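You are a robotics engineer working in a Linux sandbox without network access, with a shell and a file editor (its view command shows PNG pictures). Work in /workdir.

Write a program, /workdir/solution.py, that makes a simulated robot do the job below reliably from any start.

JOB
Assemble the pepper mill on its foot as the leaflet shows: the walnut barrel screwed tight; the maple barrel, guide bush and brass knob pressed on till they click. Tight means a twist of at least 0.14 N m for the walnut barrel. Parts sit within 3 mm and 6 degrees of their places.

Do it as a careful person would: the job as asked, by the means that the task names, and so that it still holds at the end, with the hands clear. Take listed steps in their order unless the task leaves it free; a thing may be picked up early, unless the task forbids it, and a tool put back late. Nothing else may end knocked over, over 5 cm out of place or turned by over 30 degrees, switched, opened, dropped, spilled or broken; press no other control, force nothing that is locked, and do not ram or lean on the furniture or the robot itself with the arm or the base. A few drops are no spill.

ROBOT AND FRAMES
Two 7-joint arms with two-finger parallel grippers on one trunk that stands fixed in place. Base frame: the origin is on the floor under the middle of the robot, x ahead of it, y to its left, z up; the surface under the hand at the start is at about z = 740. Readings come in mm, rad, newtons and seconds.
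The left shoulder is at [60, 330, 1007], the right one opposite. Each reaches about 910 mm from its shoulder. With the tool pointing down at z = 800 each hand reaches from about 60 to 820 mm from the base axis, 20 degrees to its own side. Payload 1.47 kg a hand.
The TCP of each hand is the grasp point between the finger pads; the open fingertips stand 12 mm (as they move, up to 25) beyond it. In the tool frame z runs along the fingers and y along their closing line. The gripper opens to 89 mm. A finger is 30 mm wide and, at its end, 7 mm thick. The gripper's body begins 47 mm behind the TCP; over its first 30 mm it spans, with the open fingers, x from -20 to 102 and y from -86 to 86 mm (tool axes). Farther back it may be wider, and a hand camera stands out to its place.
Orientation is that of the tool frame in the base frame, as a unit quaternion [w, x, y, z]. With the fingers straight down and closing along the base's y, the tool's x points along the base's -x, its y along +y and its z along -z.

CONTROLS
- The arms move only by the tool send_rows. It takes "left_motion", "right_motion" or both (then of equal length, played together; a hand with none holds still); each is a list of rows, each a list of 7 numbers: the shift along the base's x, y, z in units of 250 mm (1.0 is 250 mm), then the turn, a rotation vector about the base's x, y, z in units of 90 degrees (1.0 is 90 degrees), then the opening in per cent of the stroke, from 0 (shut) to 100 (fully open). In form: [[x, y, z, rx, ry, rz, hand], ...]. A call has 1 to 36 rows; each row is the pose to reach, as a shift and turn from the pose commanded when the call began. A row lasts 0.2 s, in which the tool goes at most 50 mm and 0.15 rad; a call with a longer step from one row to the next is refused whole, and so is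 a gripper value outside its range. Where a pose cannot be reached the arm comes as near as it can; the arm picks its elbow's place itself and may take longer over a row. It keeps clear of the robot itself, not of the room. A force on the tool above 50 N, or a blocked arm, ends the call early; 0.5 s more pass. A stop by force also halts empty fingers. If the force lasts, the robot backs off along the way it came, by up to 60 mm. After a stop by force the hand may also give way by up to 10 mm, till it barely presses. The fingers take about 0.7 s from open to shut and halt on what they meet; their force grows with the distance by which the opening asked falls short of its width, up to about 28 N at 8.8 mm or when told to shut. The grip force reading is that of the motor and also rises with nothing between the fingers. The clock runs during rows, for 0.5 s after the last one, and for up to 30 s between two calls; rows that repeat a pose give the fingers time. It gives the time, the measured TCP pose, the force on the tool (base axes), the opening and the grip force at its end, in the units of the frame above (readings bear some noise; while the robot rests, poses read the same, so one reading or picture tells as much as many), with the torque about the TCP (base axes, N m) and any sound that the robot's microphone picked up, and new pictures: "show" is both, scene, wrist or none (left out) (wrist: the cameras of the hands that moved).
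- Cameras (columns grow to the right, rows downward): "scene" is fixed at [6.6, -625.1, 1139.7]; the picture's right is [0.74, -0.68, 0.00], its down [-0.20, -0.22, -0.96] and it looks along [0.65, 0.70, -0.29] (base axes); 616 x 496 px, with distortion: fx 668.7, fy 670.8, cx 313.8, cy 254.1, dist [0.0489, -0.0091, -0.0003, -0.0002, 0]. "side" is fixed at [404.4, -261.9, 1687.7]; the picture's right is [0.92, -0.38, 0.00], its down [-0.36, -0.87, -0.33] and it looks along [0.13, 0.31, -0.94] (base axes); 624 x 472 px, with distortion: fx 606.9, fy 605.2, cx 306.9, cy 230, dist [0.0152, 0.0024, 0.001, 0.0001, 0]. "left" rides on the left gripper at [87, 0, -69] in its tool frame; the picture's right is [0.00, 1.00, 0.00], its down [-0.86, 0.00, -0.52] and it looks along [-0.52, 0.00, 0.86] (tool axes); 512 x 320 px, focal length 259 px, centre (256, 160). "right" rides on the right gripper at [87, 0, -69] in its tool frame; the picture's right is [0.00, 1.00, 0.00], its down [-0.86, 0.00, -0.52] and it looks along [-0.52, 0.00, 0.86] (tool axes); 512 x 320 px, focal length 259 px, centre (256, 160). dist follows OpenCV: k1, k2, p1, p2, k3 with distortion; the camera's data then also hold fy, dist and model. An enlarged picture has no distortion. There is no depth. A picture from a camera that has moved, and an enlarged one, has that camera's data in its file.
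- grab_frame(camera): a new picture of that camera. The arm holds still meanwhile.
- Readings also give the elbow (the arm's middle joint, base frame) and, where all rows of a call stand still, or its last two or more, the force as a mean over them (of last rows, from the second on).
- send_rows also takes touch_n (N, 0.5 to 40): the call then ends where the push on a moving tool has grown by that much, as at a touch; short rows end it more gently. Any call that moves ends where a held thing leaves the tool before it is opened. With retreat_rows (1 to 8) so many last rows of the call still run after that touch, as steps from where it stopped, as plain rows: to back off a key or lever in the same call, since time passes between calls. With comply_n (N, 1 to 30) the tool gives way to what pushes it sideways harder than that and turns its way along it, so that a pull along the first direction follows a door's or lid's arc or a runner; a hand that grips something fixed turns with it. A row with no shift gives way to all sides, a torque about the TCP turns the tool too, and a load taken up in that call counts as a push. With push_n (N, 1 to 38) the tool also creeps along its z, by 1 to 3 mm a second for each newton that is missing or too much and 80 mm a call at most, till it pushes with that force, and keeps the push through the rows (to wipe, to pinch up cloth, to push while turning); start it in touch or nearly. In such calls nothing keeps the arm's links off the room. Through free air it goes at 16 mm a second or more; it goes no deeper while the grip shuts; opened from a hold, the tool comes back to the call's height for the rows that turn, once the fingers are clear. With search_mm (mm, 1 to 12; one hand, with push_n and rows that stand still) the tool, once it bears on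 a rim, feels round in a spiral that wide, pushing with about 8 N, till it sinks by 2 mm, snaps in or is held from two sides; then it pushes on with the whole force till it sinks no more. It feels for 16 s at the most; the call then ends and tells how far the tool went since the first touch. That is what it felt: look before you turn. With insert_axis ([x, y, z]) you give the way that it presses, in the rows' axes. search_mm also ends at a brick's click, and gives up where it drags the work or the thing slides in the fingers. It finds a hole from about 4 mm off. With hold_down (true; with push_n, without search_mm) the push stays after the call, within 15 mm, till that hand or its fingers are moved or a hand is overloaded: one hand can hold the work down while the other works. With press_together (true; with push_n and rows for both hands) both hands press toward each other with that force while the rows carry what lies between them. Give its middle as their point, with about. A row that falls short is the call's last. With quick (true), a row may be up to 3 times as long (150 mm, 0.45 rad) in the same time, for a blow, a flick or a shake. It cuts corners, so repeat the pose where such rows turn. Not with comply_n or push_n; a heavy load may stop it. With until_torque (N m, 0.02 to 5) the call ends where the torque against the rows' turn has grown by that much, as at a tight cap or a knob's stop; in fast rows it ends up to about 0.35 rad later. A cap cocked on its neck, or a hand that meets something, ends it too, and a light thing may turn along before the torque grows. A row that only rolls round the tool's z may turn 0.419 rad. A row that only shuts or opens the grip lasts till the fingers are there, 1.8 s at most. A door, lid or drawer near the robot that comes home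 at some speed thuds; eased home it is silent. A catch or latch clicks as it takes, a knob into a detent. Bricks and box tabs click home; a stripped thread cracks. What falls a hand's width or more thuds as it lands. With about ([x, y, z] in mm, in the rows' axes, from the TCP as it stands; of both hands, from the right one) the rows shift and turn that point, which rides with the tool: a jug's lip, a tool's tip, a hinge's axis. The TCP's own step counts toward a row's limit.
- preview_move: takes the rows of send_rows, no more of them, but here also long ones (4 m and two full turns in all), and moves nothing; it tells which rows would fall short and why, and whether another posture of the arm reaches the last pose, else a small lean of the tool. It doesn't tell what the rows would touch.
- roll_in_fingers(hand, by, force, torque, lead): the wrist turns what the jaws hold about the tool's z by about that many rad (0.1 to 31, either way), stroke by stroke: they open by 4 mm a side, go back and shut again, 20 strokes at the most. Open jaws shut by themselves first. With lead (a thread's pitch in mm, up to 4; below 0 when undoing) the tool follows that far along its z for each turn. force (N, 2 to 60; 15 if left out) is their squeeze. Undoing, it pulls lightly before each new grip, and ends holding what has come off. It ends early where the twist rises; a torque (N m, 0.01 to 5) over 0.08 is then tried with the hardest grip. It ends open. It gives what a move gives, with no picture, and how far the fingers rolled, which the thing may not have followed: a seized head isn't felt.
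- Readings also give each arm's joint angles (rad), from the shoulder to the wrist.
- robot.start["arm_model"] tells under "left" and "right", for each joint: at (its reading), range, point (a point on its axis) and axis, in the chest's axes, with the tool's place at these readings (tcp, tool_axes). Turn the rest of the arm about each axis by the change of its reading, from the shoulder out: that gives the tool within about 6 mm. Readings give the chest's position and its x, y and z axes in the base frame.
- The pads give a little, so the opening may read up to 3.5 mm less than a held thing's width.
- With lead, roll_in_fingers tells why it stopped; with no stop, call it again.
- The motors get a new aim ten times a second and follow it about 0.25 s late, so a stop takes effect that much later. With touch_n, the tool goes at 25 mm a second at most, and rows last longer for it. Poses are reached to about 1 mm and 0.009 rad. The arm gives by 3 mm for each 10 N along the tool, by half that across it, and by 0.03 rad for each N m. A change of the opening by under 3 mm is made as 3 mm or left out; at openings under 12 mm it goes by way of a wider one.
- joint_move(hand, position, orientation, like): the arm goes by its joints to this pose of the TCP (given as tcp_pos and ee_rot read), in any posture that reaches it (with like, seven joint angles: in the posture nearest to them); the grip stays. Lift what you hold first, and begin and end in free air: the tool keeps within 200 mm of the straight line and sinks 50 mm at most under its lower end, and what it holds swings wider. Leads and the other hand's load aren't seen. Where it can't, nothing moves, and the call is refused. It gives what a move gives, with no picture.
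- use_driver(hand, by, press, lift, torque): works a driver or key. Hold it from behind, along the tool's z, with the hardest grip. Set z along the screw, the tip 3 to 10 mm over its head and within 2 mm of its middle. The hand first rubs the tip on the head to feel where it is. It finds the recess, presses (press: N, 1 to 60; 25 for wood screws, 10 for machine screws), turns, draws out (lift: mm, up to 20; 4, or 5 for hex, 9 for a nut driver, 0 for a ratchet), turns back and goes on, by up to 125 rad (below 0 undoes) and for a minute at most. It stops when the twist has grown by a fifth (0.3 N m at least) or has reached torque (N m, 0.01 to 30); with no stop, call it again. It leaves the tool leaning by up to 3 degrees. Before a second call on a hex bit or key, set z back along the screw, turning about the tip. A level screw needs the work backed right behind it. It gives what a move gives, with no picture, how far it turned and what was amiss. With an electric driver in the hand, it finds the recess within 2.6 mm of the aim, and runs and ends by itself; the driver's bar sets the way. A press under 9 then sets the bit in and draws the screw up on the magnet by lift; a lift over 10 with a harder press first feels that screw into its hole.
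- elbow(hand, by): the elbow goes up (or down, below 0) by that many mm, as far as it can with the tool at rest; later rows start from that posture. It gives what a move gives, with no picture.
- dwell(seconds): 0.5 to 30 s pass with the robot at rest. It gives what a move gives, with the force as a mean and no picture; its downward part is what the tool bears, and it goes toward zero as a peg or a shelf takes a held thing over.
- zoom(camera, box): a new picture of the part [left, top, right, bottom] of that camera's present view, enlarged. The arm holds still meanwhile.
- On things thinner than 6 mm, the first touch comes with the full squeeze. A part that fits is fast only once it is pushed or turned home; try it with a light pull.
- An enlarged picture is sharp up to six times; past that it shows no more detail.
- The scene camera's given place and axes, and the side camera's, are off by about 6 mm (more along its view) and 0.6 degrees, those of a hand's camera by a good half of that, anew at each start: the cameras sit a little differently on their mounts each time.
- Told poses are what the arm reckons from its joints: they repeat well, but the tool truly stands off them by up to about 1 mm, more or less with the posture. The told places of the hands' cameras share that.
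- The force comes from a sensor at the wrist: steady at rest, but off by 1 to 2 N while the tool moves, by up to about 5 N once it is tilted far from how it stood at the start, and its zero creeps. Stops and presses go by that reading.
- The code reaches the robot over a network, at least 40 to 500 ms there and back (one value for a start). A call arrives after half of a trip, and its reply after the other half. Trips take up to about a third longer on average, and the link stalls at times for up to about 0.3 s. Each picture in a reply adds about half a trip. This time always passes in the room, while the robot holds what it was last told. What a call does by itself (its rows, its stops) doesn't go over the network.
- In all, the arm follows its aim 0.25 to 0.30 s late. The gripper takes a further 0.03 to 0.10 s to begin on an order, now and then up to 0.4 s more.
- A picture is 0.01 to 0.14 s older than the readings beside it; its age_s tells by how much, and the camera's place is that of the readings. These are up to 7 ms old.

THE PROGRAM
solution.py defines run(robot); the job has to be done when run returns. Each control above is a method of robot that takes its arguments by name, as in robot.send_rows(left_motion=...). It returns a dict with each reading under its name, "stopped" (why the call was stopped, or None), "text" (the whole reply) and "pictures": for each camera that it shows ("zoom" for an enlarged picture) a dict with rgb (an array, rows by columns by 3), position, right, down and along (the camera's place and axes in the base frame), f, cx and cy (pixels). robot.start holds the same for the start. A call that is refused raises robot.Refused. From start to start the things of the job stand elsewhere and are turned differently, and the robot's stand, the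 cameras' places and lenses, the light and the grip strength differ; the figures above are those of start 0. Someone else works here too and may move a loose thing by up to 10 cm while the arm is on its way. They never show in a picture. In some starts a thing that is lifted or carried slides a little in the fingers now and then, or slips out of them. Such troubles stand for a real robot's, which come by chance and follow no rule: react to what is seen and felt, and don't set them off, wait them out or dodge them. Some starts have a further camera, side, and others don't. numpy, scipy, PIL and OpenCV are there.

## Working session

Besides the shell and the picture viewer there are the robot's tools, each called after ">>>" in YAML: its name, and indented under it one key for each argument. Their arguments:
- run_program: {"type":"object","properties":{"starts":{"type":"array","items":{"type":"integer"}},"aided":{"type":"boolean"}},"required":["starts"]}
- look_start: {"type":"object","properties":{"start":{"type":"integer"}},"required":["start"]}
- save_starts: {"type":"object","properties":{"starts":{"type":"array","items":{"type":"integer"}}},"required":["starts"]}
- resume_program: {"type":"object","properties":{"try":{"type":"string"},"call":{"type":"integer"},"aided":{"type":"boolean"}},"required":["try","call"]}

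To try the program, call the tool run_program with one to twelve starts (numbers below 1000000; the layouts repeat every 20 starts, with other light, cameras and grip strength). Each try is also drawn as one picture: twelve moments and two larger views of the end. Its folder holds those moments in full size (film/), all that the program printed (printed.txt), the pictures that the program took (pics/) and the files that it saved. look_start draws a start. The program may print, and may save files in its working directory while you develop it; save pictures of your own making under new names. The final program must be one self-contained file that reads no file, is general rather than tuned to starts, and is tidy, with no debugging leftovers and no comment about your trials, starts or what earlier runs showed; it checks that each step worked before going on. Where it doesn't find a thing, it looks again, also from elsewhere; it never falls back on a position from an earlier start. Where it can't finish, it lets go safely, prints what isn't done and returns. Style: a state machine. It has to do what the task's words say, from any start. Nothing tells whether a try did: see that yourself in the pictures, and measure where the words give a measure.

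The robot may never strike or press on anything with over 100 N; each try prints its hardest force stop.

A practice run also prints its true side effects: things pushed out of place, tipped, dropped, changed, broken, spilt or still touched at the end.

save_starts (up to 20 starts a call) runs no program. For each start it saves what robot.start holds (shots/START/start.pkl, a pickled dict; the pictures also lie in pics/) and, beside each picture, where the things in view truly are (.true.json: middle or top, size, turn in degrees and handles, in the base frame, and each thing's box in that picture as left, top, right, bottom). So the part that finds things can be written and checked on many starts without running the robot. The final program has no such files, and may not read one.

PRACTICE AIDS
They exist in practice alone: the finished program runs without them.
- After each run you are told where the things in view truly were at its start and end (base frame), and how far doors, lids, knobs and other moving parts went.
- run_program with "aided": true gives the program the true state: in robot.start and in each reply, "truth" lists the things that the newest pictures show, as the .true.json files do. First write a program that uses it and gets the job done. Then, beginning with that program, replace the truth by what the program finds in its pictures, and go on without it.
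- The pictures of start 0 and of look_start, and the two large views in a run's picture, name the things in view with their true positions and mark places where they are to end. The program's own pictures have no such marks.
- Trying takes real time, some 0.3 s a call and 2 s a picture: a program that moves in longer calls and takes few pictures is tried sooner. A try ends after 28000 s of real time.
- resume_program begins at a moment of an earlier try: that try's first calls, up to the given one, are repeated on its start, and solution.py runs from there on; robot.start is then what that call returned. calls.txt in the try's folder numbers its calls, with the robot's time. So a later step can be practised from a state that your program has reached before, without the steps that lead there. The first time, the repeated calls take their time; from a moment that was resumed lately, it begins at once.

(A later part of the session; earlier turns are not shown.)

>>> run_program:
  starts: [101,122,143,164,185,206,227,248,269,290]
  aided: false

```text
start 101: the program ran to its end; ended at 915 s after 460 calls; force stops 0; side effects: none; picture: runs/039_start101/film.png
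truly, at the start (base frame, mm): mill foot middle [560.0, 5.0, 766.0], turned -90.0 degrees; grinder shaft middle [610.0, 100.0, 830.0], turned -90.0 degrees; coil spring middle [435.0, 95.0, 761.0], turned -90.0 degrees; ring burr middle [435.0, 185.0, 765.0], turned -90.0 degrees; blue spring seat middle [525.0, 105.0, 758.0], turned -90.0 degrees; purple band middle [435.0, -95.0, 758.0], turned -90.0 degrees; domed mill head middle [540.0, -190.0, 771.0], turned -90.0 degrees; steel collar middle [515.0, -100.0, 758.0], turned -90.0 degrees; walnut barrel middle [605.0, -100.0, 788.0], turned -90.0 degrees; maple barrel middle [605.0, 190.0, 775.0], turned -90.0 degrees; guide bush middle [435.0, -185.0, 762.0], turned -90.0 degrees; brass knob middle [515.0, 190.0, 763.0], turned -90.0 degrees; assembly board middle [520.0, 5.0, 747.0], turned -90.0 degrees; yellow cloth middle [545.0, 460.0, 762.0], its own corners [[488.0, 520.0, 741.0], [439.0, 419.0, 744.0], [623.0, 460.0, 741.0], [587.0, 572.0, 741.0]], 24% lying open
truly, at the end (base frame, mm): mill foot middle [560.0, 5.0, 766.0], turned -91.0 degrees; grinder shaft middle [560.0, 5.0, 838.0], turned -102.0 degrees; coil spring middle [560.0, 4.0, 783.0], turned -93.0 degrees; ring burr middle [561.0, 5.0, 773.0], turned -102.0 degrees; blue spring seat middle [561.0, 5.0, 794.0], turned -97.0 degrees; purple band middle [560.0, 5.0, 825.0], turned -88.0 degrees; domed mill head middle [561.0, 5.0, 888.0], turned -72.0 degrees; steel collar middle [560.0, 5.0, 909.0], turned -83.0 degrees; walnut barrel middle [560.0, 5.0, 804.0], turned -89.0 degrees; maple barrel middle [560.0, 5.0, 850.0], turned -109.0 degrees; guide bush middle [560.0, 5.0, 872.0], turned -77.0 degrees; brass knob middle [560.0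, 5.0, 923.0], turned -106.0 degrees; yellow cloth middle [545.0, 460.0, 762.0], its own corners [[488.0, 520.0, 741.0], [439.0, 419.0, 744.0], [623.0, 460.0, 741.0], [587.0, 572.0, 741.0]], 24% lying open; assembly board middle [520.0, 5.0, 747.0], turned -90.0 degrees

start 122: the program ran to its end; ended at 822 s after 452 calls; force stops 0; side effects: none; picture: runs/039_start122/film.png
truly, at the start (base frame, mm): mill foot middle [610.0, 105.0, 766.0], turned -90.0 degrees; grinder shaft middle [660.0, 200.0, 830.0], turned -90.0 degrees; coil spring middle [485.0, 195.0, 761.0], turned -90.0 degrees; ring burr middle [485.0, 285.0, 765.0], turned -90.0 degrees; blue spring seat middle [575.0, 205.0, 758.0], turned -90.0 degrees; purple band middle [485.0, 5.0, 758.0], turned -90.0 degrees; domed mill head middle [590.0, -90.0, 771.0], turned -90.0 degrees; steel collar middle [565.0, 0.0, 758.0], turned -90.0 degrees; walnut barrel middle [655.0, 0.0, 788.0], turned -90.0 degrees; maple barrel middle [655.0, 290.0, 775.0], turned -90.0 degrees; guide bush middle [485.0, -85.0, 762.0], turned -90.0 degrees; brass knob middle [565.0, 290.0, 763.0], turned -90.0 degrees; assembly board middle [570.0, 105.0, 747.0], turned -90.0 degrees
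truly, at the end (base frame, mm): mill foot middle [611.0, 106.0, 766.0], turned -90.0 degrees; grinder shaft middle [611.0, 106.0, 838.0], turned -100.0 degrees; coil spring middle [611.0, 106.0, 783.0], turned -88.0 degrees; ring burr middle [611.0, 106.0, 773.0], turned -108.0 degrees; blue spring seat middle [611.0, 105.0, 794.0], turned -83.0 degrees; purple band middle [611.0, 106.0, 825.0], turned -71.0 degrees; domed mill head middle [612.0, 106.0, 888.0], turned -73.0 degrees; steel collar middle [611.0, 106.0, 909.0], turned -80.0 degrees; walnut barrel middle [611.0, 106.0, 804.0], turned -71.0 degrees; maple barrel middle [611.0, 106.0, 850.0], turned -110.0 degrees; guide bush middle [611.0, 106.0, 872.0], turned -68.0 degrees; brass knob middle [611.0, 106.0, 923.0], turned -102.0 degrees; yellow cloth middle [595.0, 560.0, 762.0], its own corners [[538.0, 620.0, 741.0], [489.0, 519.0, 744.0], [674.0, 559.0, 741.0], [638.0, 672.0, 741.0]], 24% lying open; assembly board middle [570.0, 105.0, 747.0], turned -90.0 degrees

start 143: the program ran to its end; ended at 795 s after 453 calls; force stops 0; side effects: none; picture: runs/039_start143/film.png
truly, at the start (base frame, mm): mill foot middle [510.0, 105.0, 766.0], turned -90.0 degrees; grinder shaft middle [560.0, 200.0, 830.0], turned -90.0 degrees; coil spring middle [385.0, 195.0, 761.0], turned -90.0 degrees; ring burr middle [385.0, 285.0, 765.0], turned -90.0 degrees; blue spring seat middle [475.0, 205.0, 758.0], turned -90.0 degrees; purple band middle [385.0, 5.0, 758.0], turned -90.0 degrees; domed mill head middle [490.0, -90.0, 771.0], turned -90.0 degrees; steel collar middle [465.0, 0.0, 758.0], turned -90.0 degrees; walnut barrel middle [555.0, 0.0, 788.0], turned -90.0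 degrees; maple barrel middle [555.0, 290.0, 775.0], turned -90.0 degrees; guide bush middle [385.0, -85.0, 762.0], turned -90.0 degrees; brass knob middle [465.0, 290.0, 763.0], turned -90.0 degrees; assembly board middle [470.0, 105.0, 747.0], turned -90.0 degrees; yellow cloth middle [495.0, 560.0, 762.0], its own corners [[438.0, 620.0, 741.0], [389.0, 519.0, 744.0], [573.0, 560.0, 741.0], [537.0, 672.0, 741.0]], 24% lying open; leaflet middle [789.0, 181.0, 873.0], turned -82.0 degrees
truly, at the end (base frame, mm): mill foot middle [511.0, 105.0, 766.0], turned -91.0 degrees; grinder shaft middle [511.0, 104.0, 838.0], turned -103.0 degrees; coil spring middle [510.0, 104.0, 783.0], turned -95.0 degrees; ring burr middle [511.0, 104.0, 773.0], turned -111.0 degrees; blue spring seat middle [510.0, 104.0, 794.0], turned -90.0 degrees; purple band middle [511.0, 105.0, 825.0], turned -72.0 degrees; domed mill head middle [511.0, 105.0, 888.0], turned -72.0 degrees; steel collar middle [510.0, 105.0, 909.0], turned -77.0 degrees; walnut barrel middle [511.0, 105.0, 804.0], turned -78.0 degrees; maple barrel middle [511.0, 105.0, 850.0], turned -114.0 degrees; guide bush middle [511.0, 105.0, 872.0], turned -65.0 degrees; brass knob middle [511.0, 104.0, 923.0], turned -111.0 degrees; yellow cloth middle [495.0, 560.0, 762.0], its own corners [[438.0, 620.0, 741.0], [389.0, 519.0, 744.0], [573.0, 560.0, 741.0], [537.0, 672.0, 741.0]], 24% lying open; assembly board middle [470.0, 105.0, 747.0], turned -90.0 degrees

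start 164: the program ran to its end; ended at 830 s after 463 calls; force stops 0; side effects: none; picture: runs/039_start164/film.png
truly, at the start (base frame, mm): mill foot middle [510.0, 5.0, 766.0], turned -90.0 degrees; grinder shaft middle [560.0, 100.0, 830.0], turned -90.0 degrees; coil spring middle [385.0, 95.0, 761.0], turned -90.0 degrees; ring burr middle [385.0, 185.0, 765.0], turned -90.0 degrees; blue spring seat middle [475.0, 105.0, 758.0], turned -90.0 degrees; purple band middle [385.0, -95.0, 758.0], turned -90.0 degrees; domed mill head middle [490.0, -190.0, 771.0], turned -90.0 degrees; steel collar middle [465.0, -100.0, 758.0], turned -90.0 degrees; walnut barrel middle [555.0, -100.0, 788.0], turned -90.0 degrees; maple barrel middle [555.0, 190.0, 775.0], turned -90.0 degrees; guide bush middle [385.0, -185.0, 762.0], turned -90.0 degrees; brass knob middle [465.0, 190.0, 763.0], turned -90.0 degrees; assembly board middle [470.0, 5.0, 747.0], turned -90.0 degrees; yellow cloth middle [495.0, 460.0, 762.0], its own corners [[438.0, 520.0, 741.0], [389.0, 419.0, 744.0], [574.0, 459.0, 741.0], [538.0, 572.0, 741.0]], 24% lying open; leaflet middle [790.0, 21.0, 873.0], turned -105.0 degrees
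truly, at the end (base frame, mm): mill foot middle [511.0, 5.0, 766.0], turned -90.0 degrees; grinder shaft middle [511.0, 5.0, 838.0], turned -101.0 degrees; coil spring middle [511.0, 5.0, 783.0], turned -91.0 degrees; ring burr middle [511.0, 5.0, 773.0], turned -102.0 degrees; blue spring seat middle [511.0, 5.0, 794.0], turned -97.0 degrees; purple band middle [511.0, 5.0, 825.0], turned -89.0 degrees; domed mill head middle [511.0, 5.0, 888.0], turned -71.0 degrees; steel collar middle [511.0, 5.0, 909.0], turned -83.0 degrees; walnut barrel middle [511.0, 5.0, 804.0], turned -78.0 degrees; maple barrel middle [511.0, 5.0, 850.0], turned -110.0 degrees; guide bush middle [511.0, 5.0, 872.0], turned -78.0 degrees; brass knob middle [511.0, 5.0, 923.0], turned -108.0 degrees; yellow cloth middle [495.0, 460.0, 762.0], its own corners [[438.0, 520.0, 741.0], [389.0, 419.0, 744.0], [574.0, 459.0, 741.0], [538.0, 572.0, 741.0]], 24% lying open; assembly board middle [470.0, 5.0, 747.0], turned -90.0 degrees

start 185: the program ran to its end; ended at 802 s after 459 calls; force stops 0; side effects: none; picture: runs/039_start185/film.png
truly, at the start (base frame, mm): mill foot middle [660.0, 55.0, 766.0], turned -90.0 degrees; grinder shaft middle [710.0, 150.0, 830.0], turned -90.0 degrees; coil spring middle [535.0, 145.0, 761.0], turned -90.0 degrees; ring burr middle [535.0, 235.0, 765.0], turned -90.0 degrees; blue spring seat middle [625.0, 155.0, 758.0], turned -90.0 degrees; purple band middle [535.0, -45.0, 758.0], turned -90.0 degrees; domed mill head middle [640.0, -140.0, 771.0], turned -90.0 degrees; steel collar middle [615.0, -50.0, 758.0], turned -90.0 degrees; walnut barrel middle [705.0, -50.0, 788.0], turned -90.0 degrees; maple barrel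 middle [705.0, 240.0, 775.0], turned -90.0 degrees; guide bush middle [535.0, -135.0, 762.0], turned -90.0 degrees; brass knob middle [615.0, 240.0, 763.0], turned -90.0 degrees; assembly board middle [620.0, 55.0, 747.0], turned -90.0 degrees
truly, at the end (base frame, mm): mill foot middle [660.0, 54.0, 766.0], turned -91.0 degrees; grinder shaft middle [660.0, 54.0, 838.0], turned -100.0 degrees; coil spring middle [661.0, 54.0, 783.0], turned -94.0 degrees; ring burr middle [660.0, 54.0, 773.0], turned -105.0 degrees; blue spring seat middle [660.0, 54.0, 794.0], turned -89.0 degrees; purple band middle [660.0, 54.0, 825.0], turned -89.0 degrees; domed mill head middle [660.0, 54.0, 888.0], turned -75.0 degrees; steel collar middle [660.0, 54.0, 909.0], turned -81.0 degrees; walnut barrel middle [660.0, 54.0, 804.0], turned -81.0 degrees; maple barrel middle [660.0, 54.0, 850.0], turned -107.0 degrees; guide bush middle [660.0, 54.0, 872.0], turned -79.0 degrees; brass knob middle [660.0, 54.0, 923.0], turned -105.0 degrees; yellow cloth middle [645.0, 510.0, 762.0], its own corners [[588.0, 570.0, 741.0], [539.0, 469.0, 744.0], [724.0, 509.0, 741.0], [688.0, 622.0, 741.0]], 24% lying open

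start 206: the program ran to its end; ended at 888 s after 458 calls; force stops 0; side effects: none; picture: runs/039_start206/film.png
truly, at the start (base frame, mm): mill foot middle [586.0, 6.0, 766.0], turned -89.0 degrees; grinder shaft middle [634.0, 102.0, 830.0], turned -89.0 degrees; coil spring middle [460.0, 93.0, 761.0], turned -89.0 degrees; ring burr middle [458.0, 183.0, 765.0], turned -89.0 degrees; blue spring seat middle [549.0, 105.0, 758.0], turned -89.0 degrees; purple band middle [463.0, -97.0, 758.0], turned -89.0 degrees; domed mill head middle [570.0, -190.0, 771.0], turned -89.0 degrees; steel collar middle [543.0, -100.0, 758.0], turned -89.0 degrees; walnut barrel middle [633.0, -99.0, 788.0], turned -89.0 degrees; maple barrel middle [628.0, 191.0, 775.0], turned -89.0 degrees; guide bush middle [465.0, -187.0, 762.0], turned -89.0 degrees; brass knob middle [538.0, 190.0, 763.0], turned -89.0 degrees; assembly board middle [546.0, 5.0, 747.0], turned -89.0 degrees
truly, at the end (base frame, mm): mill foot middle [588.0, 4.0, 766.0], turned -90.0 degrees; grinder shaft middle [588.0, 4.0, 838.0], turned -104.0 degrees; coil spring middle [588.0, 4.0, 783.0], turned -88.0 degrees; ring burr middle [588.0, 4.0, 773.0], turned -101.0 degrees; blue spring seat middle [588.0, 4.0, 794.0], turned -94.0 degrees; purple band middle [589.0, 4.0, 825.0], turned -88.0 degrees; domed mill head middle [589.0, 4.0, 888.0], turned -74.0 degrees; steel collar middle [588.0, 4.0, 909.0], turned -82.0 degrees; walnut barrel middle [588.0, 4.0, 804.0], turned -88.0 degrees; maple barrel middle [588.0, 4.0, 850.0], turned -108.0 degrees; guide bush middle [588.0, 4.0, 872.0], turned -78.0 degrees; brass knob middle [588.0, 4.0, 923.0], turned -104.0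 degrees; yellow cloth middle [545.0, 460.0, 762.0], its own corners [[488.0, 520.0, 741.0], [439.0, 419.0, 744.0], [624.0, 459.0, 741.0], [588.0, 572.0, 741.0]], 24% lying open; assembly board middle [546.0, 5.0, 747.0], turned -89.0 degrees

start 227: the program ran to its end; ended at 24 s after 15 calls; force stops 0; side effects: none; picture: runs/039_start227/film.png
truly, at the start (base frame, mm): mill foot middle [660.0, 5.0, 766.0], turned -90.0 degrees; grinder shaft middle [710.0, 100.0, 830.0], turned -90.0 degrees; coil spring middle [535.0, 95.0, 761.0], turned -90.0 degrees; ring burr middle [535.0, 185.0, 765.0], turned -90.0 degrees; blue spring seat middle [625.0, 105.0, 758.0], turned -90.0 degrees; purple band middle [535.0, -95.0, 758.0], turned -90.0 degrees; domed mill head middle [640.0, -190.0, 771.0], turned -90.0 degrees; steel collar middle [615.0, -100.0, 758.0], turned -90.0 degrees; walnut barrel middle [705.0, -100.0, 788.0], turned -90.0 degrees; maple barrel middle [705.0, 190.0, 775.0], turned -90.0 degrees; guide bush middle [535.0, -185.0, 762.0], turned -90.0 degrees; brass knob middle [615.0, 190.0, 763.0], turned -90.0 degrees; assembly board middle [620.0, 5.0, 747.0], turned -90.0 degrees; yellow cloth middle [645.0, 460.0, 762.0], its own corners [[588.0, 520.0, 741.0], [539.0, 419.0, 744.0], [724.0, 459.0, 741.0], [688.0, 572.0, 741.0]], 24% lying open
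truly, at the end (base frame, mm): mill foot middle [660.0, 5.0, 766.0], turned -90.0 degrees; grinder shaft middle [710.0, 100.0, 830.0], turned -90.0 degrees; coil spring middle [535.0, 95.0, 761.0], turned -90.0 degrees; ring burr middle [535.0, 185.0, 765.0], turned -90.0 degrees; blue spring seat middle [625.0, 105.0, 758.0], turned -90.0 degrees; purple band middle [535.0, -95.0, 758.0], turned -90.0 degrees; domed mill head middle [640.0, -190.0, 771.0], turned -90.0 degrees; steel collar middle [615.0, -100.0, 758.0], turned -90.0 degrees; walnut barrel middle [705.0, -100.0, 788.0], turned -90.0 degrees; maple barrel middle [705.0, 190.0, 775.0], turned -90.0 degrees; guide bush middle [535.0, -185.0, 762.0], turned -90.0 degrees; brass knob middle [615.0, 190.0, 763.0], turned -90.0 degrees; yellow cloth middle [645.0, 460.0, 762.0], its own corners [[588.0, 520.0, 741.0], [539.0, 419.0, 744.0], [724.0, 459.0, 741.0], [688.0, 572.0, 741.0]], 24% lying open
Stuck: the right camera does not show its fingers
Not done: grinder shaft, coil spring, ring burr, blue spring seat, walnut barrel, purple band, maple barrel, guide bush, domed head, steel collar, brass knob

start 248: the program ran to its end; ended at 939 s after 459 calls; force stops 0; side effects: none; picture: runs/039_start248/film.png
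truly, at the start (base frame, mm): mill foot middle [618.0, 56.0, 766.0], turned -85.0 degrees; grinder shaft middle [660.0, 155.0, 830.0], turned -85.0 degrees; coil spring middle [486.0, 134.0, 761.0], turned -85.0 degrees; ring burr middle [478.0, 224.0, 765.0], turned -85.0 degrees; blue spring seat middle [575.0, 152.0, 758.0], turned -85.0 degrees; purple band middle [503.0, -55.0, 758.0], turned -85.0 degrees; domed mill head middle [616.0, -140.0, 771.0], turned -85.0 degrees; steel collar middle [583.0, -53.0, 758.0], turned -85.0 degrees; walnut barrel middle [673.0, -45.0, 788.0], turned -85.0 degrees; maple barrel middle [647.0, 244.0, 775.0], turned -85.0 degrees; guide bush middle [511.0, -145.0, 762.0], turned -85.0 degrees; brass knob middle [557.0, 236.0, 763.0], turned -85.0 degrees; assembly board middle [579.0, 52.0, 747.0], turned -85.0 degrees
truly, at the end (base frame, mm): mill foot middle [621.0, 56.0, 766.0], turned -85.0 degrees; grinder shaft middle [621.0, 56.0, 838.0], turned -96.0 degrees; coil spring middle [622.0, 55.0, 783.0], turned -90.0 degrees; ring burr middle [622.0, 56.0, 773.0], turned -97.0 degrees; blue spring seat middle [621.0, 55.0, 794.0], turned -82.0 degrees; purple band middle [622.0, 56.0, 825.0], turned -83.0 degrees; domed mill head middle [621.0, 56.0, 888.0], turned -69.0 degrees; steel collar middle [621.0, 56.0, 909.0], turned -75.0 degrees; walnut barrel middle [621.0, 56.0, 804.0], turned -70.0 degrees; maple barrel middle [621.0, 56.0, 850.0], turned -103.0 degrees; guide bush middle [621.0, 56.0, 872.0], turned -73.0 degrees; brass knob middle [621.0, 56.0, 923.0], turned -100.0 degrees; yellow cloth middle [595.0, 510.0, 762.0], its own corners [[538.0, 570.0, 741.0], [489.0, 469.0, 744.0], [674.0, 509.0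, 741.0], [638.0, 622.0, 741.0]], 24% lying open

start 269: the program ran to its end; ended at 1010 s after 492 calls; force stops 0; side effects: none; picture: runs/039_start269/film.png
truly, at the start (base frame, mm): mill foot middle [563.0, 104.0, 766.0], turned -86.0 degrees; grinder shaft middle [607.0, 202.0, 830.0], turned -86.0 degrees; coil spring middle [432.0, 186.0, 761.0], turned -86.0 degrees; ring burr middle [427.0, 276.0, 765.0], turned -86.0 degrees; blue spring seat middle [522.0, 201.0, 758.0], turned -86.0 degrees; purple band middle [444.0, -4.0, 758.0], turned -86.0 degrees; domed mill head middle [555.0, -92.0, 771.0], turned -86.0 degrees; steel collar middle [524.0, -4.0, 758.0], turned -86.0 degrees; walnut barrel middle [614.0, 2.0, 788.0], turned -86.0 degrees; maple barrel middle [596.0, 291.0, 775.0], turned -86.0 degrees; guide bush middle [450.0, -94.0, 762.0], turned -86.0 degrees; brass knob middle [506.0, 286.0, 763.0], turned -86.0 degrees; assembly board middle [523.0, 101.0, 747.0], turned -86.0 degrees
truly, at the end (base frame, mm): mill foot middle [561.0, 107.0, 766.0], turned -85.0 degrees; grinder shaft middle [561.0, 107.0, 838.0], turned -96.0 degrees; coil spring middle [562.0, 106.0, 783.0], turned -90.0 degrees; ring burr middle [561.0, 107.0, 773.0], turned -102.0 degrees; blue spring seat middle [561.0, 106.0, 794.0], turned -85.0 degrees; purple band middle [561.0, 107.0, 825.0], turned -83.0 degrees; domed mill head middle [561.0, 107.0, 888.0], turned -70.0 degrees; steel collar middle [561.0, 106.0, 909.0], turned -75.0 degrees; walnut barrel middle [561.0, 107.0, 804.0], turned -72.0 degrees; maple barrel middle [561.0, 107.0, 850.0], turned -113.0 degrees; guide bush middle [561.0, 107.0, 872.0], turned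 -77.0 degrees; brass knob middle [561.0, 107.0, 923.0], turned -104.0 degrees; yellow cloth middle [545.0, 560.0, 762.0], its own corners [[488.0, 620.0, 741.0], [439.0, 519.0, 744.0], [624.0, 559.0, 741.0], [588.0, 672.0, 741.0]], 24% lying open; assembly board middle [523.0, 101.0, 747.0], turned -86.0 degrees
Setback: the purple band is not where it should be

start 290: the program ran to its end; ended at 978 s after 491 calls; force stops 0; side effects: none; picture: runs/039_start290/film.png
truly, at the start (base frame, mm): mill foot middle [602.0, -49.0, 766.0], turned -89.0 degrees; grinder shaft middle [650.0, 46.0, 830.0], turned -89.0 degrees; coil spring middle [475.0, 39.0, 761.0], turned -89.0 degrees; ring burr middle [474.0, 129.0, 765.0], turned -89.0 degrees; blue spring seat middle [565.0, 50.0, 758.0], turned -89.0 degrees; purple band middle [478.0, -151.0, 758.0], turned -89.0 degrees; domed mill head middle [585.0, -245.0, 771.0], turned -89.0 degrees; steel collar middle [558.0, -155.0, 758.0], turned -89.0 degrees; walnut barrel middle [648.0, -154.0, 788.0], turned -89.0 degrees; maple barrel middle [644.0, 136.0, 775.0], turned -89.0 degrees; guide bush middle [480.0, -241.0, 762.0], turned -89.0 degrees; brass knob middle [554.0, 135.0, 763.0], turned -89.0 degrees; assembly board middle [562.0, -50.0, 747.0], turned -89.0 degrees; yellow cloth middle [595.0, 410.0, 762.0], its own corners [[538.0, 470.0, 741.0], [489.0, 369.0, 744.0], [673.0, 409.0, 741.0], [638.0, 522.0, 741.0]], 24% lying open
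truly, at the end (base frame, mm): mill foot middle [603.0, -49.0, 766.0], turned -90.0 degrees; grinder shaft middle [603.0, -49.0, 838.0], turned -96.0 degrees; coil spring middle [603.0, -50.0, 783.0], turned -92.0 degrees; ring burr middle [603.0, -49.0, 773.0], turned -98.0 degrees; blue spring seat middle [603.0, -49.0, 794.0], turned -96.0 degrees; purple band middle [602.0, -49.0, 825.0], turned -79.0 degrees; domed mill head middle [603.0, -49.0, 888.0], turned -70.0 degrees; steel collar middle [603.0, -49.0, 909.0], turned -81.0 degrees; walnut barrel middle [603.0, -49.0, 804.0], turned -93.0 degrees; maple barrel middle [603.0, -49.0, 850.0], turned -106.0 degrees; guide bush middle [603.0, -49.0, 872.0], turned -73.0 degrees; brass knob middle [603.0, -49.0, 923.0], turned -101.0 degrees; yellow cloth middle [595.0, 410.0, 762.0], its own corners [[538.0, 470.0, 741.0], [489.0, 369.0, 744.0], [673.0, 409.0, 741.0], [638.0, 522.0, 741.0]], 24% lying open; assembly board middle [562.0, -50.0, 747.0], turned -89.0 degrees
Setback: the ring burr is not where it should be
```

```bash
cd /workdir; ls; ls runs/039_start227 runs/039_start227/pics; cat runs/039_start227/calls.txt; cat runs/039_start227/printed.txt
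```

```text
absent.py
ba.py
bench.py
build.sh
calls.py
cmp.py
cmpo.py
conf.sh
ctl.py
dev.py
dv.py
e1.py
e10.py
e2.py
e3.py
e3lib.py
e4.py
e5.py
e6.py
e7.py
e8.py
e9.py
ed.py
elbows.py
final_v1.py
fing.py
ho.py
inhand.py
kin0.py
lasttruth.py
lib0.py
miss.py
mont.py
picn.py
pics
prof0.py
prof1.py
reach.py
rec.sh
refit.py
replay.py
runs
shots
slips.py
solution.py
src
src_dev
start0
summ.py
t1.py
t10.py
t11.py
t2.py
t3.py
t4.py
t5.py
t6.py
t7.py
t8.py
t9.py
tiles.py
tmp
tune.py
tw.py
runs/039_start227:
calls.txt
film
film.png
pics
printed.txt
solution.py

runs/039_start227/pics:
000_left.json
000_left.png
000_right.json
000_right.png
000_scene.json
000_scene.png
000_side.json
000_side.png
001_zoom.json
001_zoom.png
003_zoom.json
003_zoom.png
008_zoom.json
008_zoom.png
012_zoom.json
012_zoom.png
015_zoom.json
015_zoom.png
017_zoom.json
017_zoom.png
1 0.1 s zoom
2 2.1 s joint_move
3 2.2 s zoom
4 3.9 s joint_move
5 6.2 s send_rows
6 8.6 s send_rows
7 8.7 s zoom
8 11.8 s send_rows
9 15.1 s send_rows
10 15.2 s zoom
11 16.9 s send_rows
12 17.0 s zoom
13 19.5 s send_rows
14 19.6 s zoom
15 23.6 s send_rows
Stuck: the right camera does not show its fingers
Not done: grinder shaft, coil spring, ring burr, blue spring seat, walnut barrel, purple band, maple barrel, guide bush, domed head, steel collar, brass knob
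```

```bash
cd /workdir; cat src/e_hand.py; grep -n "find_fingers" -A32 src/h_job.py | head -120
```

```text
# ---------------------------------------------------------------- the hands

CAMERA_PLACE = np.array([86.5, 0.0, -69.5])
CAMERA_AXES = unit(np.array([[0, 1, 0], [-0.857, 0, -0.516], [-0.516, 0, 0.857]]))
CAMERA_FOCAL, CAMERA_SIZE = 259.0, np.array([512, 320])
STROKE = 88.8
WRIST_BEHIND, WRIST_REACH = 274.0, 690.0    # the wrist's distance from the TCP, and its greatest from the shoulder
TOUCH = 4.0     # N
STICTION = 0.4  # mm that a hand may stop off its aim
GIVE = 0.25     # mm that a hand drifts from its shoulder for each mm that it is pressed down
# Edges of a finger that its camera sees, in tool axes from the middle of the pad's end.
FINGER_EDGES = np.array([[(14.87, 2.8, -1.44), (14.87, 6, -1.44)], [(15.87, 6.95, -5), (15.87, 6.95, -16)],
                         [(7.9, 12, -12), (7.9, 13.5, -12)], [(7.92, 13.9, -17), (7.92, 13.9, -30)],
                         [(10, 0.1, -1.44), (-10, 0.1, -1.44)], [(-14.6, 0.1, -6), (-14.6, 0.1, -30)]])
# Boxes (two corners, tool axes) round the gripper's body, the wrist, the plug and the camera.
BODY_BOXES = np.array([[(-25, -52, -140), (25, 52, -47)], [(-45, -45, -260), (45, 45, -125)],
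                       [(-56, -18, -119), (-25, 18, -77)], [(25, -14, -100), (98, 14, -62)],
                       [(98, -14, -100), (112, 14, -80)]], float)


class Stuck(Exception):
    """The job cannot go on."""


class Setback(Exception):
    """A step did not work and is to be tried again."""


class Lost(Setback):
    """A thing is no longer where it was seen."""


class Slipped(Lost):
    """A part has left the fingers."""


def attitude(azimuth, tilt=TILT):
    """The tool pointing down and leaning toward the azimuth (degrees), its camera underneath."""
    return Rotation.from_euler('yz', [-tilt, azimuth], degrees=True).as_matrix() @ np.diag([-1.0, 1, -1])


def heading(rot):
    """Level unit vectors ahead of the tool and to its left."""
    left = unit(rot[:, 1] * [1, 1, 0])
    return np.cross(left, UP), left


def azimuth_of(vector):
    return np.degrees(np.arctan2(vector[1], vector[0]))


def finger_end(opening):
    return np.sqrt(55 ** 2 - (opening / 2 - 8.9) ** 2) - 30


def grip_place(spot, rot, width, grip, back):
    """The TCP that puts the fingers' lowest corner so far over a spot and so far short of it."""
    return spot + grip * UP - back * heading(rot)[0] - rot @ [15, 0, finger_end(width)]


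def grasp(name, pose, rot, higher=0.0):
    """The tool's pose, near rot, that grips a part: standing, upside down, or lying along the tool's heading."""
    part, axis = PARTS[name], pose[3:]
    if abs(axis[2]) > 0.7:
        spot, grip = (pose[:3], part.grip) if axis[2] > 0 else (pose[:3] + height_of(name) * axis, 0.5)
        turn = turn_onto(UP, np.sign(axis[2]) * axis)
        return spot + turn @ grip_place(np.zeros(3), rot, part.width, grip + higher, part.back), turn @ rot
    spot = pose[:3] + axis * max(part.grip + part.back * np.tan(np.radians(TILT)), min(height_of(name) - 5, 9))
    height = spot[2] - shape_of(name).lowest(pose) - 0.7
    if rot[2, 0] < 0.3:
        return spot + 15 * axis - rot @ [0, 0, finger_end(part.width) - min(height, 10)], rot
    return spot - rot @ [min(height / rot[2, 0] - 15, 12), 0, finger_end(part.width)], rot


def finger_boxes(opening):
    y, z = opening / 2, finger_end(opening)
    boxes = np.array([[(-16, y, z - 45), (16, y + 7, z)], [(-8, y + 7, z - 60), (8, y + 14, z - 12)],
                      [(-20, y + 3, -75), (20, 56 + 0.34 * opening, z - 42)]])
    return np.vstack([boxes, np.sort(boxes * [1, -1, 1], 1)])


@lru_cache(maxsize=64)
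def hand_points(opening):
    """Points all over the hand, in tool axes."""
    points = []
    for low, high in np.vstack([finger_boxes(opening), BODY_BOXES]):
        grid = np.stack(np.meshgrid(*[np.linspace(a, b, int((b - a) / 7) + 2) for a, b in zip(low, high)]), -1)
        points.append(grid[((grid == low) | (grid == high)).any(-1)])
    return np.vstack(points)


def part_points(name, pose):
    """Points all over a part, the shaft's stub included."""
    outline = np.array([(3, -7)] * (name == 'shaft') + OUTLINES[name])
    r, z = np.linspace(outline[:-1], outline[1:], 8).reshape(-1, 2).T
    rings = [np.c_[r * np.cos(phi), r * np.sin(phi), z] for phi in np.arange(8) * np.pi / 4]
    return np.vstack(rings) @ lean(pose).T + pose[:3]


class Fingers(Shape):
    """The fingers as a shape to fit, in tool axes."""
    radius, bottom, top, rough = 40, 10, 10, 0.06

    def __init__(self, opening):
        ends = FINGER_EDGES + [0, opening / 2, finger_end(opening)]
        ends = np.vstack([ends, ends * [1, -1, 1]])
        self.points = np.linspace(ends[:, 0], ends[:, 1], 10).reshape(-1, 3)
        self.tangents = np.tile(unit(ends[:, 1] - ends[:, 0]), (10, 1))

    def edges(self, eye, step):
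        return self.points, self.tangents


class Hand:
    """One arm with its gripper and camera. pos and rot are measured, aim and aim_rot commanded."""

    def __init__(self, robot, side):
        self.robot, self.side, self.sign = robot, side, 1 if side == 'left' else -1
        self.shoulder = np.array([60, 330 * self.sign, 1007])
        self.eye, self.axes = CAMERA_PLACE, CAMERA_AXES
        self.bias = np.zeros(3)
        self.load = None
        self.clicks = 0
        self.read(robot.start)
        self.aim, self.aim_rot, self.asked = self.pos, self.rot, self.opening

    def read(self, reply):
        self.pos = np.array(reply[self.side + '_tcp_pos']) + self.bias
        self.rot = Rotation.from_quat(np.roll(reply[self.side + '_ee_rot'], -1)).as_matrix()
        self.opening = reply[self.side + '_opening']
        self.joints, self.elbow = reply[self.side + '_joint angles'], reply[self.side + '_elbow']
        self.force = np.array(reply[self.side + '_wrist_force'])
        self.torque = np.array(reply[self.side + '_ft_torque'])
        self.listen(reply)

    def listen(self, reply):
        heard = ' '.join(line for line in (reply.get('text') or '').splitlines() if line.startswith('heard'))
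        self.clicks += 'snap' in heard or 'click' in heard

    def plane(self, point):
        """Azimuth of the arm's plane: from the shoulder to a point."""
        return azimuth_of(point - self.shoulder)

    def azimuth(self):
        return azimuth_of(heading(self.aim_rot)[0])

    def turn(self, pos, rot):
        """How far the tool's heading is turned inward from the arm's plane. The last joint stops short of 0 and 360."""
        return self.sign * (azimuth_of(heading(rot)[0]) - self.plane(pos)) % 360

    def attitude(self, place, turn, tilt=TILT):
        return attitude(self.plane(place) + self.sign * turn, tilt)

    def downward(self, place):
        """Pointing down, with the camera looking as nearly ahead as the last joint allows."""
        return self.attitude(place, max(25, -self.sign * self.plane(place)), 0)

    def strain(self, pos, rot):
        """By how much a pose, or the way up from it, is beyond what the arm does well."""
        wrist, turn = pos - WRIST_BEHIND * rot[:, 2], abs(self.turn(pos, rot) - 180)
        least, most = (0, 155) if abs(rot[2, 0]) < 0.3 else (90, 165) if rot[2, 0] < 0 else (35, 105)
        return max(0, least - turn, turn - most, abs(self.sign * wrist[1] - 140) - 290,
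                   200 - np.linalg.norm(wrist - self.shoulder),
                   np.linalg.norm(wrist + 200 * UP - self.shoulder) - WRIST_REACH)

    def stroke_about(self, axis):
        """The highest and lowest azimuth that the hand, turned outward, reaches round an upright axis."""
        distance, behind = np.linalg.norm((axis - self.shoulder)[:2]), WRIST_BEHIND * np.sin(np.radians(TILT))
        cos = (distance ** 2 + behind ** 2 - WRIST_REACH ** 2) / (2 * distance * behind)
        offsets = np.array([22, np.degrees(np.arccos(np.clip(cos, 0, 0.5)))])
        return sorted(np.clip(self.plane(axis) - self.sign * offsets, -125, 125), reverse=True)

    def send(self, shifts, turns=None, pressing=False, **options):
        """Play rows of shifts and turns. Tells whether the call was stopped."""
        turns = np.zeros_like(shifts) if turns is None else turns
        rows = np.c_[shifts / 250, turns / (np.pi / 2), np.full(len(shifts), min(100 * self.asked / STROKE, 100))]
        reply = self.robot.send_rows(**{self.side + '_motion': rows.tolist()}, **options)
        if not self.load and 'left the tool' in (reply['stopped'] or ''):
            reply = self.robot.send_rows(**{self.side + '_motion': rows.tolist()}, **options)
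        self.read(reply)
        self.aim, self.aim_rot = self.aim + shifts[-1], turn_by(turns[-1]) @ self.aim_rot
        if reply['stopped'] or not pressing:
            gain = 1 if reply['stopped'] or np.linalg.norm(self.pos - self.aim) > 3 else 0.25
            self.aim = self.pos - (1 - gain) * np.clip(self.pos - self.aim, -STICTION, STICTION)
            self.aim_rot = turn_by(gain * Rotation.from_matrix(self.rot @ self.aim_rot.T).as_rotvec()) @ self.aim_rot
        if self.load and self.is_empty(self.load[0]):
            title, self.load = PARTS[self.load[0]].title, None
            raise Slipped(f'the {title} slipped out of the fingers')
        return bool(reply['stopped'])

    def is_empty(self, name):
        """Whether the fingers have shut further than the part would let them."""
        return self.opening < max(PARTS[name].width - 4.5, self.asked + 0.8)

    def move(self, pos, rot=None, **options):
        """Go straight to a pose, easing in and out."""
        rot = self.aim_rot if rot is None else rot
        for _ in range(4):
            shift, turn = pos - self.aim, Rotation.from_matrix(rot @ self.aim_rot.T).as_rotvec()
            if np.linalg.norm(shift) < 0.3 and np.linalg.norm(turn) < 0.003:
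                return
            count = int(max(np.linalg.norm(shift) / (20 if self.load else 28), np.linalg.norm(turn) / 0.085)) + 2
            share = (1 - np.cos(np.pi * np.arange(1, min(count, 36) + 1) / min(count, 36)))[:, None] / 2
            share *= min(1, 36 / count)
            if self.send(share * shift, share * turn, **options):
                raise Setback(f'something is in the way of the {self.side} hand')
            if count <= 36 and np.linalg.norm(pos - self.pos) < 2.5:
                return
        raise Setback(f'the {self.side} hand cannot reach its place')

    def sink(self, pos, pace):
        """Go to a place at so many mm a row, or till the hand touches. Tells whether it touched."""
        count = min(int(np.linalg.norm(pos - self.aim) / pace) + 1, 36)
        return self.send(np.arange(1, count + 1)[:, None] / count * (pos - self.aim), touch_n=TOUCH)

    def circle(self, axis, angle, down, pace, **options):
        """Turn about an upright axis at so many rad a row, sinking on the way. Tells whether it was stopped."""
        count = int(abs(angle) / pace) + 1
        share, arm = np.arange(1, count + 1)[:, None] / count, self.aim - axis
        return self.send(Rotation.from_rotvec(share * angle * UP).apply(arm) - arm - share * down * UP,
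                         share * angle * UP, **options)

    def stand(self):
        """Rest for a steady reading."""
        self.send(np.zeros((3, 3)), pressing=True)

    def push(self, force, depth):
        """Press straight down to a force, a depth or a little past a click, and ease off. Tells how far it sank."""
        self.stand()
        start, zero, clicks = self.pos, self.force, self.clicks
        outward = unit((start - self.shoulder) * [1, 1, 0])
        for _ in range(30):
            felt, drift = self.force - zero, self.pos - start
            if self.clicks > clicks:
                force, clicks = min(force, felt[2] + 6), self.clicks
            if felt[2] > force - 0.5 or -drift[2] > depth:
                break
            step = np.clip((force - felt[2]) / 3, 1, 4)
            sideways = (0.15 * felt - 0.4 * drift) * [1, 1, 0] - GIVE * step * outward
            if self.send(np.array([[0.5], [1], [1], [1]]) * (sideways - step * UP), pressing=True):
                break
        sunk = start[2] - self.pos[2]
        self.send(np.arange(1, 5)[:, None] / 4 * (start - (sunk - 0.3) * UP - self.aim))
        return sunk

    def grip(self, opening):
        self.asked = min(opening, STROKE)
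        self.send(np.zeros((3, 3)))

    def swing(self, rot):
        """Go by the joints to an attitude at the same place, in the posture that has the elbow up."""
        wrist, roll = self.aim - WRIST_BEHIND * rot[:, 2], np.radians(self.turn(self.aim, rot) - 180)
        like = [-self.sign * np.radians(self.plane(wrist)), 0.2, 0, 1.9, 0, 1, roll]
        self.read(self.robot.joint_move(hand=self.side, position=self.aim.tolist(), like=like,
                                        orientation=np.roll(Rotation.from_matrix(rot).as_quat(), 1).tolist()))
        self.aim, self.aim_rot = self.pos, self.rot

    def settle(self):
        """Bring the elbow back up if it has wandered, and if the arm can do that here."""
        if abs(self.joints[2]) > 0.9 or abs(self.elbow[1]) > 440:
            with suppress(Setback, self.robot.Refused):
                self.move(self.aim + 50 * UP)
                self.swing(self.aim_rot)

    def hold(self, name, pose):
        """Note where a part with that pose sits in the tool."""
        self.load = name, (pose[:3] - self.pos) @ self.rot, pose[3:] @ self.rot

    def load_pose(self):
        return pose_of(self.pos + self.rot @ self.load[1], self.rot @ self.load[2])

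    def carrying(self, pose, rot):
        """The tool's pose, near rot, that gives the load a pose."""
        rot = turn_onto(rot @ self.load[2], pose[3:]) @ rot
        return pose[:3] - rot @ self.load[1], rot

    def points(self):
        """Points of the hand and its load, in tool axes."""
        points = hand_points(max(self.opening, self.asked))
        return np.vstack([points, part_points(self.load[0], pose_of(*self.load[1:]))]) if self.load else points

    def picture(self, box):
        """An enlarged picture, as a view in tool axes. Its camera's place tells the hand's pose best."""
        reply = self.robot.zoom(camera=self.side, box=[int(round(edge)) for edge in box])
        self.listen(reply)
        picture = reply['pictures']['zoom']
        self.rot = Rotation.from_matrix(np.array([picture[key] for key in ('right', 'down', 'along')]).T
                                        @ CAMERA_AXES).as_matrix()
        pos = picture['position'] - self.rot @ CAMERA_PLACE
        change = 0.5 * (pos - self.pos)
        self.pos, self.bias, self.aim = pos, self.bias + change, self.aim + 0.5 * change
        image = np.log(picture['rgb'].astype(np.float32) + 40)
        return View(image, self.eye, self.axes, picture['f'], (picture['cx'] - 0.5, picture['cy'] - 0.5))

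    def look(self, points=None, margin=0):
        """A view in the base frame, enlarged on the points and a margin round them."""
        middle, half = CAMERA_SIZE / 2, CAMERA_SIZE / 2
        if points is not None:
            seen = ((points - self.pos) @ self.rot - self.eye) @ self.axes.T
            scale = CAMERA_FOCAL / np.maximum(seen[:, 2:], 20)
            pixels = np.vstack([scale * (seen[:, :2] + side) for side in (-margin, margin)])
            low, high = (np.clip(edge + middle, 0, CAMERA_SIZE) for edge in (pixels.min(0), pixels.max(0)))
            half = half * np.clip(((high - low) / CAMERA_SIZE).max(), 1 / 6, 1)
            middle = np.clip((low + high) / 2, half, CAMERA_SIZE - half)
        view = self.picture(np.r_[middle - half, middle + half])
        pos, rot, boxes = self.pos, self.rot, finger_boxes(self.opening) + [[-0.7], [0.7]]

        def blocked(places):
            way = ((places - pos) @ rot - self.eye)[:, None, None]
            crossings = (boxes - self.eye) / np.where(way == 0, 1e-9, way)
            enter, leave = crossings.min(2).max(2), crossings.max(2).min(2)
            return ((enter < leave) & (enter < 1) & (leave > 0)).any(1)
        return View(view.image, pos + rot @ self.eye, self.axes @ rot.T, view.focal, view.centre, blocked)

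    def calibrate_place(self):
        """Find where the camera sits from how it sees the fingers. Tells whether it saw them."""
        view = self.picture([106, 132, 406, 320])
        fits = [locate(Fingers(self.opening), view, pose_of(depth * self.axes[2]), doubt(4, 4, 1e-5))
                for depth in (-6, 0, 6)]
        pose, share = max(fits, key=lambda fit: fit[1])
        if share > 0.55:
            self.eye = self.eye - pose[:3]
        return share > 0.55

    def calibrate_turn(self, sights):
        """Find how the camera is turned from sights of one thing, all taken in one attitude. Gives its place."""
        rows = [sight.weight @ np.c_[np.eye(3), np.cross(np.eye(3), sight.pose[:3] - sight.eye)] for sight in sights]
        rows = np.vstack(rows + [np.c_[np.zeros((3, 3)), np.eye(3) / 0.008]])
        sides = np.hstack([sight.weight @ sight.pose[:3] for sight in sights] + [np.zeros(3)])
        answer = np.linalg.lstsq(rows, sides, rcond=None)[0]
        if abs(rows @ answer - sides).max() > 4:
            raise Lost('the mill foot was moved')
        turn, tips = turn_by(answer[3:] @ self.rot).T, np.array([0, 0, 15.0])
        eye, self.axes = tips + turn.T @ (self.eye - tips), self.axes @ turn
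        self.eye, shift = eye, self.rot @ (eye - self.eye)
        return answer[:3] + shift
12:    Once:          find_board, find_fingers, survey, calibrate
13-    For each part: choose, sight_mill, pick, carry, aim, lower, check, then press or hold_mill and screw as needed
14-    On a setback:  recover, put_down, survey, search, inspect, hand_over, return_to_mill
15-    At the end:    finish or give_up
16-    """
17-
18-    def __init__(self, robot):
19-        super().__init__(robot, Board())
20-        self.robot = robot
21-        self.uncalibrated = list(self.hands)
22-        self.begin_part()
23-
24-    def begin_part(self):
25-        self.name = next((name for name in PARTS if name not in self.board.built), None)
26-        self.part = PARTS.get(self.name)
27-        self.last_seen = None                           # its pose when it was last seen or felt
28-        self.doubtful = False                           # whether it may have fallen over
29-        self.suspect = None                             # the pose that a search has come up with
30-        self.in_vain, self.shunned = [], []             # places and grips that have let it down
31-        self.pick_rot = self.mill_rot = None
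32-        self.entrance = None                            # follows the place where its underside enters the mill
33-        self.nudge = np.zeros(3)                        # from there, after a miss
34-        self.in_mill = self.tight = False
35-        self.proof = LIKELY                             # how well it has to be seen on the mill
36-        self.gap = 0.0                                  # how far it stands over its place
37-        self.tries = self.misses = self.presses = 0
38-        for hand in self.hands:
39-            hand.clicks = 0
40-
41-    def run(self):
42-        state = self.find_board
43-        while state:
44-            try:
--
87:                return self.find_fingers
88-        raise Stuck('the board is not to be seen')
89-
90:    def find_fingers(self):
91-        for hand in self.hands:
92-            self.work_with(hand)
93-            hand.asked = 50
94-            for dx, dy in ((-180, 30), (-160, 110), (-210, -30)):
95-                place = np.r_[self.board.middle + [dx, dy * hand.sign], 965]
96-                self.travel(hand, place, hand.downward(place))
97-                if hand.calibrate_place():
98-                    break
99-            else:
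100-                raise Stuck(f'the {hand.side} camera does not show its fingers')
101-        return self.survey
102-
103-    def survey(self):
104-        """Look over both halves of the board, from other places too while something is missing."""
105-        board, found = self.board, {}
106-        top = max(height + height_of(name) for name, height in board.built.items() if name != 'shaft')
107-        top = min(top, max(self.part.home, height_of('foot'))) if self.in_mill else top
108-        wanted = {name: (shape_of(name), PARTS[name].tint) for name in PARTS if name not in board.built}
109-        wanted['foot'] = stack_of(board.built, (0, top)), PARTS['foot'].tint if top < 30 and not self.in_mill else None
110-        if self.in_mill:
111-            del wanted[self.name]
112-        for dx, dy in ((-90, 110), (-50, 10), (-130, 170)):
113-            for hand in (self.hand, self.other):
114-                self.work_with(hand)
115-                centre = board.middle + [0, dy * hand.sign]
116-                place = np.r_[centre + [dx, 0], 1030]
117-                self.travel(hand, place, hand.downward(place))
118-                view = hand.look(np.array([[*centre + (x, y), BOARD_HEIGHT + 0.25 * (x + 140)]
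119-                                           for x, y in product((-140, 140), (-170, 170))]))
120-                for name, (score, pose) in things_in(view, wanted, board.corners).items():
121-                    found[name] = best_of([found.get(name, (0,)), (score - 0.001 * abs(pose[1] - centre[1]), pose)])
122-            if wanted.keys() - {self.name} <= found.keys():
--
458:            return self.find_fingers
459-        return self.survey if self.name else self.finish
460-
461-    def hand_over(self):
462-        """Right an upturned part: hold it out with its top toward the other hand, which takes it from that side."""
463-        giver, taker, part, spot = self.hand, self.other, self.part, np.array([460, 0, 1040])
464-        giver.move(np.r_[giver.aim[:2], spot[2]])
465-        giver.move(spot, giver.attitude(spot, min(giver.turn(giver.aim, giver.aim_rot), 220), 0))
466-        giver.move(spot, attitude(90 * giver.sign, TILT - 90))
467-        pose, ahead = giver.load_pose(), taker.sign * giver.rot[:, 1]
468-        pos = pose[:3] + (part.grip + 2 + finger_end(part.width)) * pose[3:]
469-        rot = np.c_[ahead, np.cross(ahead, pose[3:]), -pose[3:]]
470-        taker.asked = part.width + 18
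471-        self.park(taker, 110)
472-        taker.move(pos + 170 * pose[3:], rot)
473-        taker.move(pos, rot, touch_n=TOUCH + 1)
474-        taker.grip(0)
475-        if taker.is_empty(self.name):
476-            raise Setback(f'the {taker.side} hand missed the {part.title}')
477-        taker.hold(self.name, pose)
478-        self.hand = taker
479-        self.let_go(giver, part.width)
480-        for hand in (giver, taker):
481-            aside = spot + [0, 200 * hand.sign, 0]
482-            hand.move(aside)
483-            hand.move(aside, hand.attitude(aside, 110, 0))
484-        self.park(giver)
485-        return self.put_down
486-
487-    def put_down(self):
488-        """Set the load on a free spot: upright if the grip allows, else on its side and turned for a better grip."""
489-        board, hand, name, options = self.board, self.hand, self.name, []
490-        self.tries += 1
```

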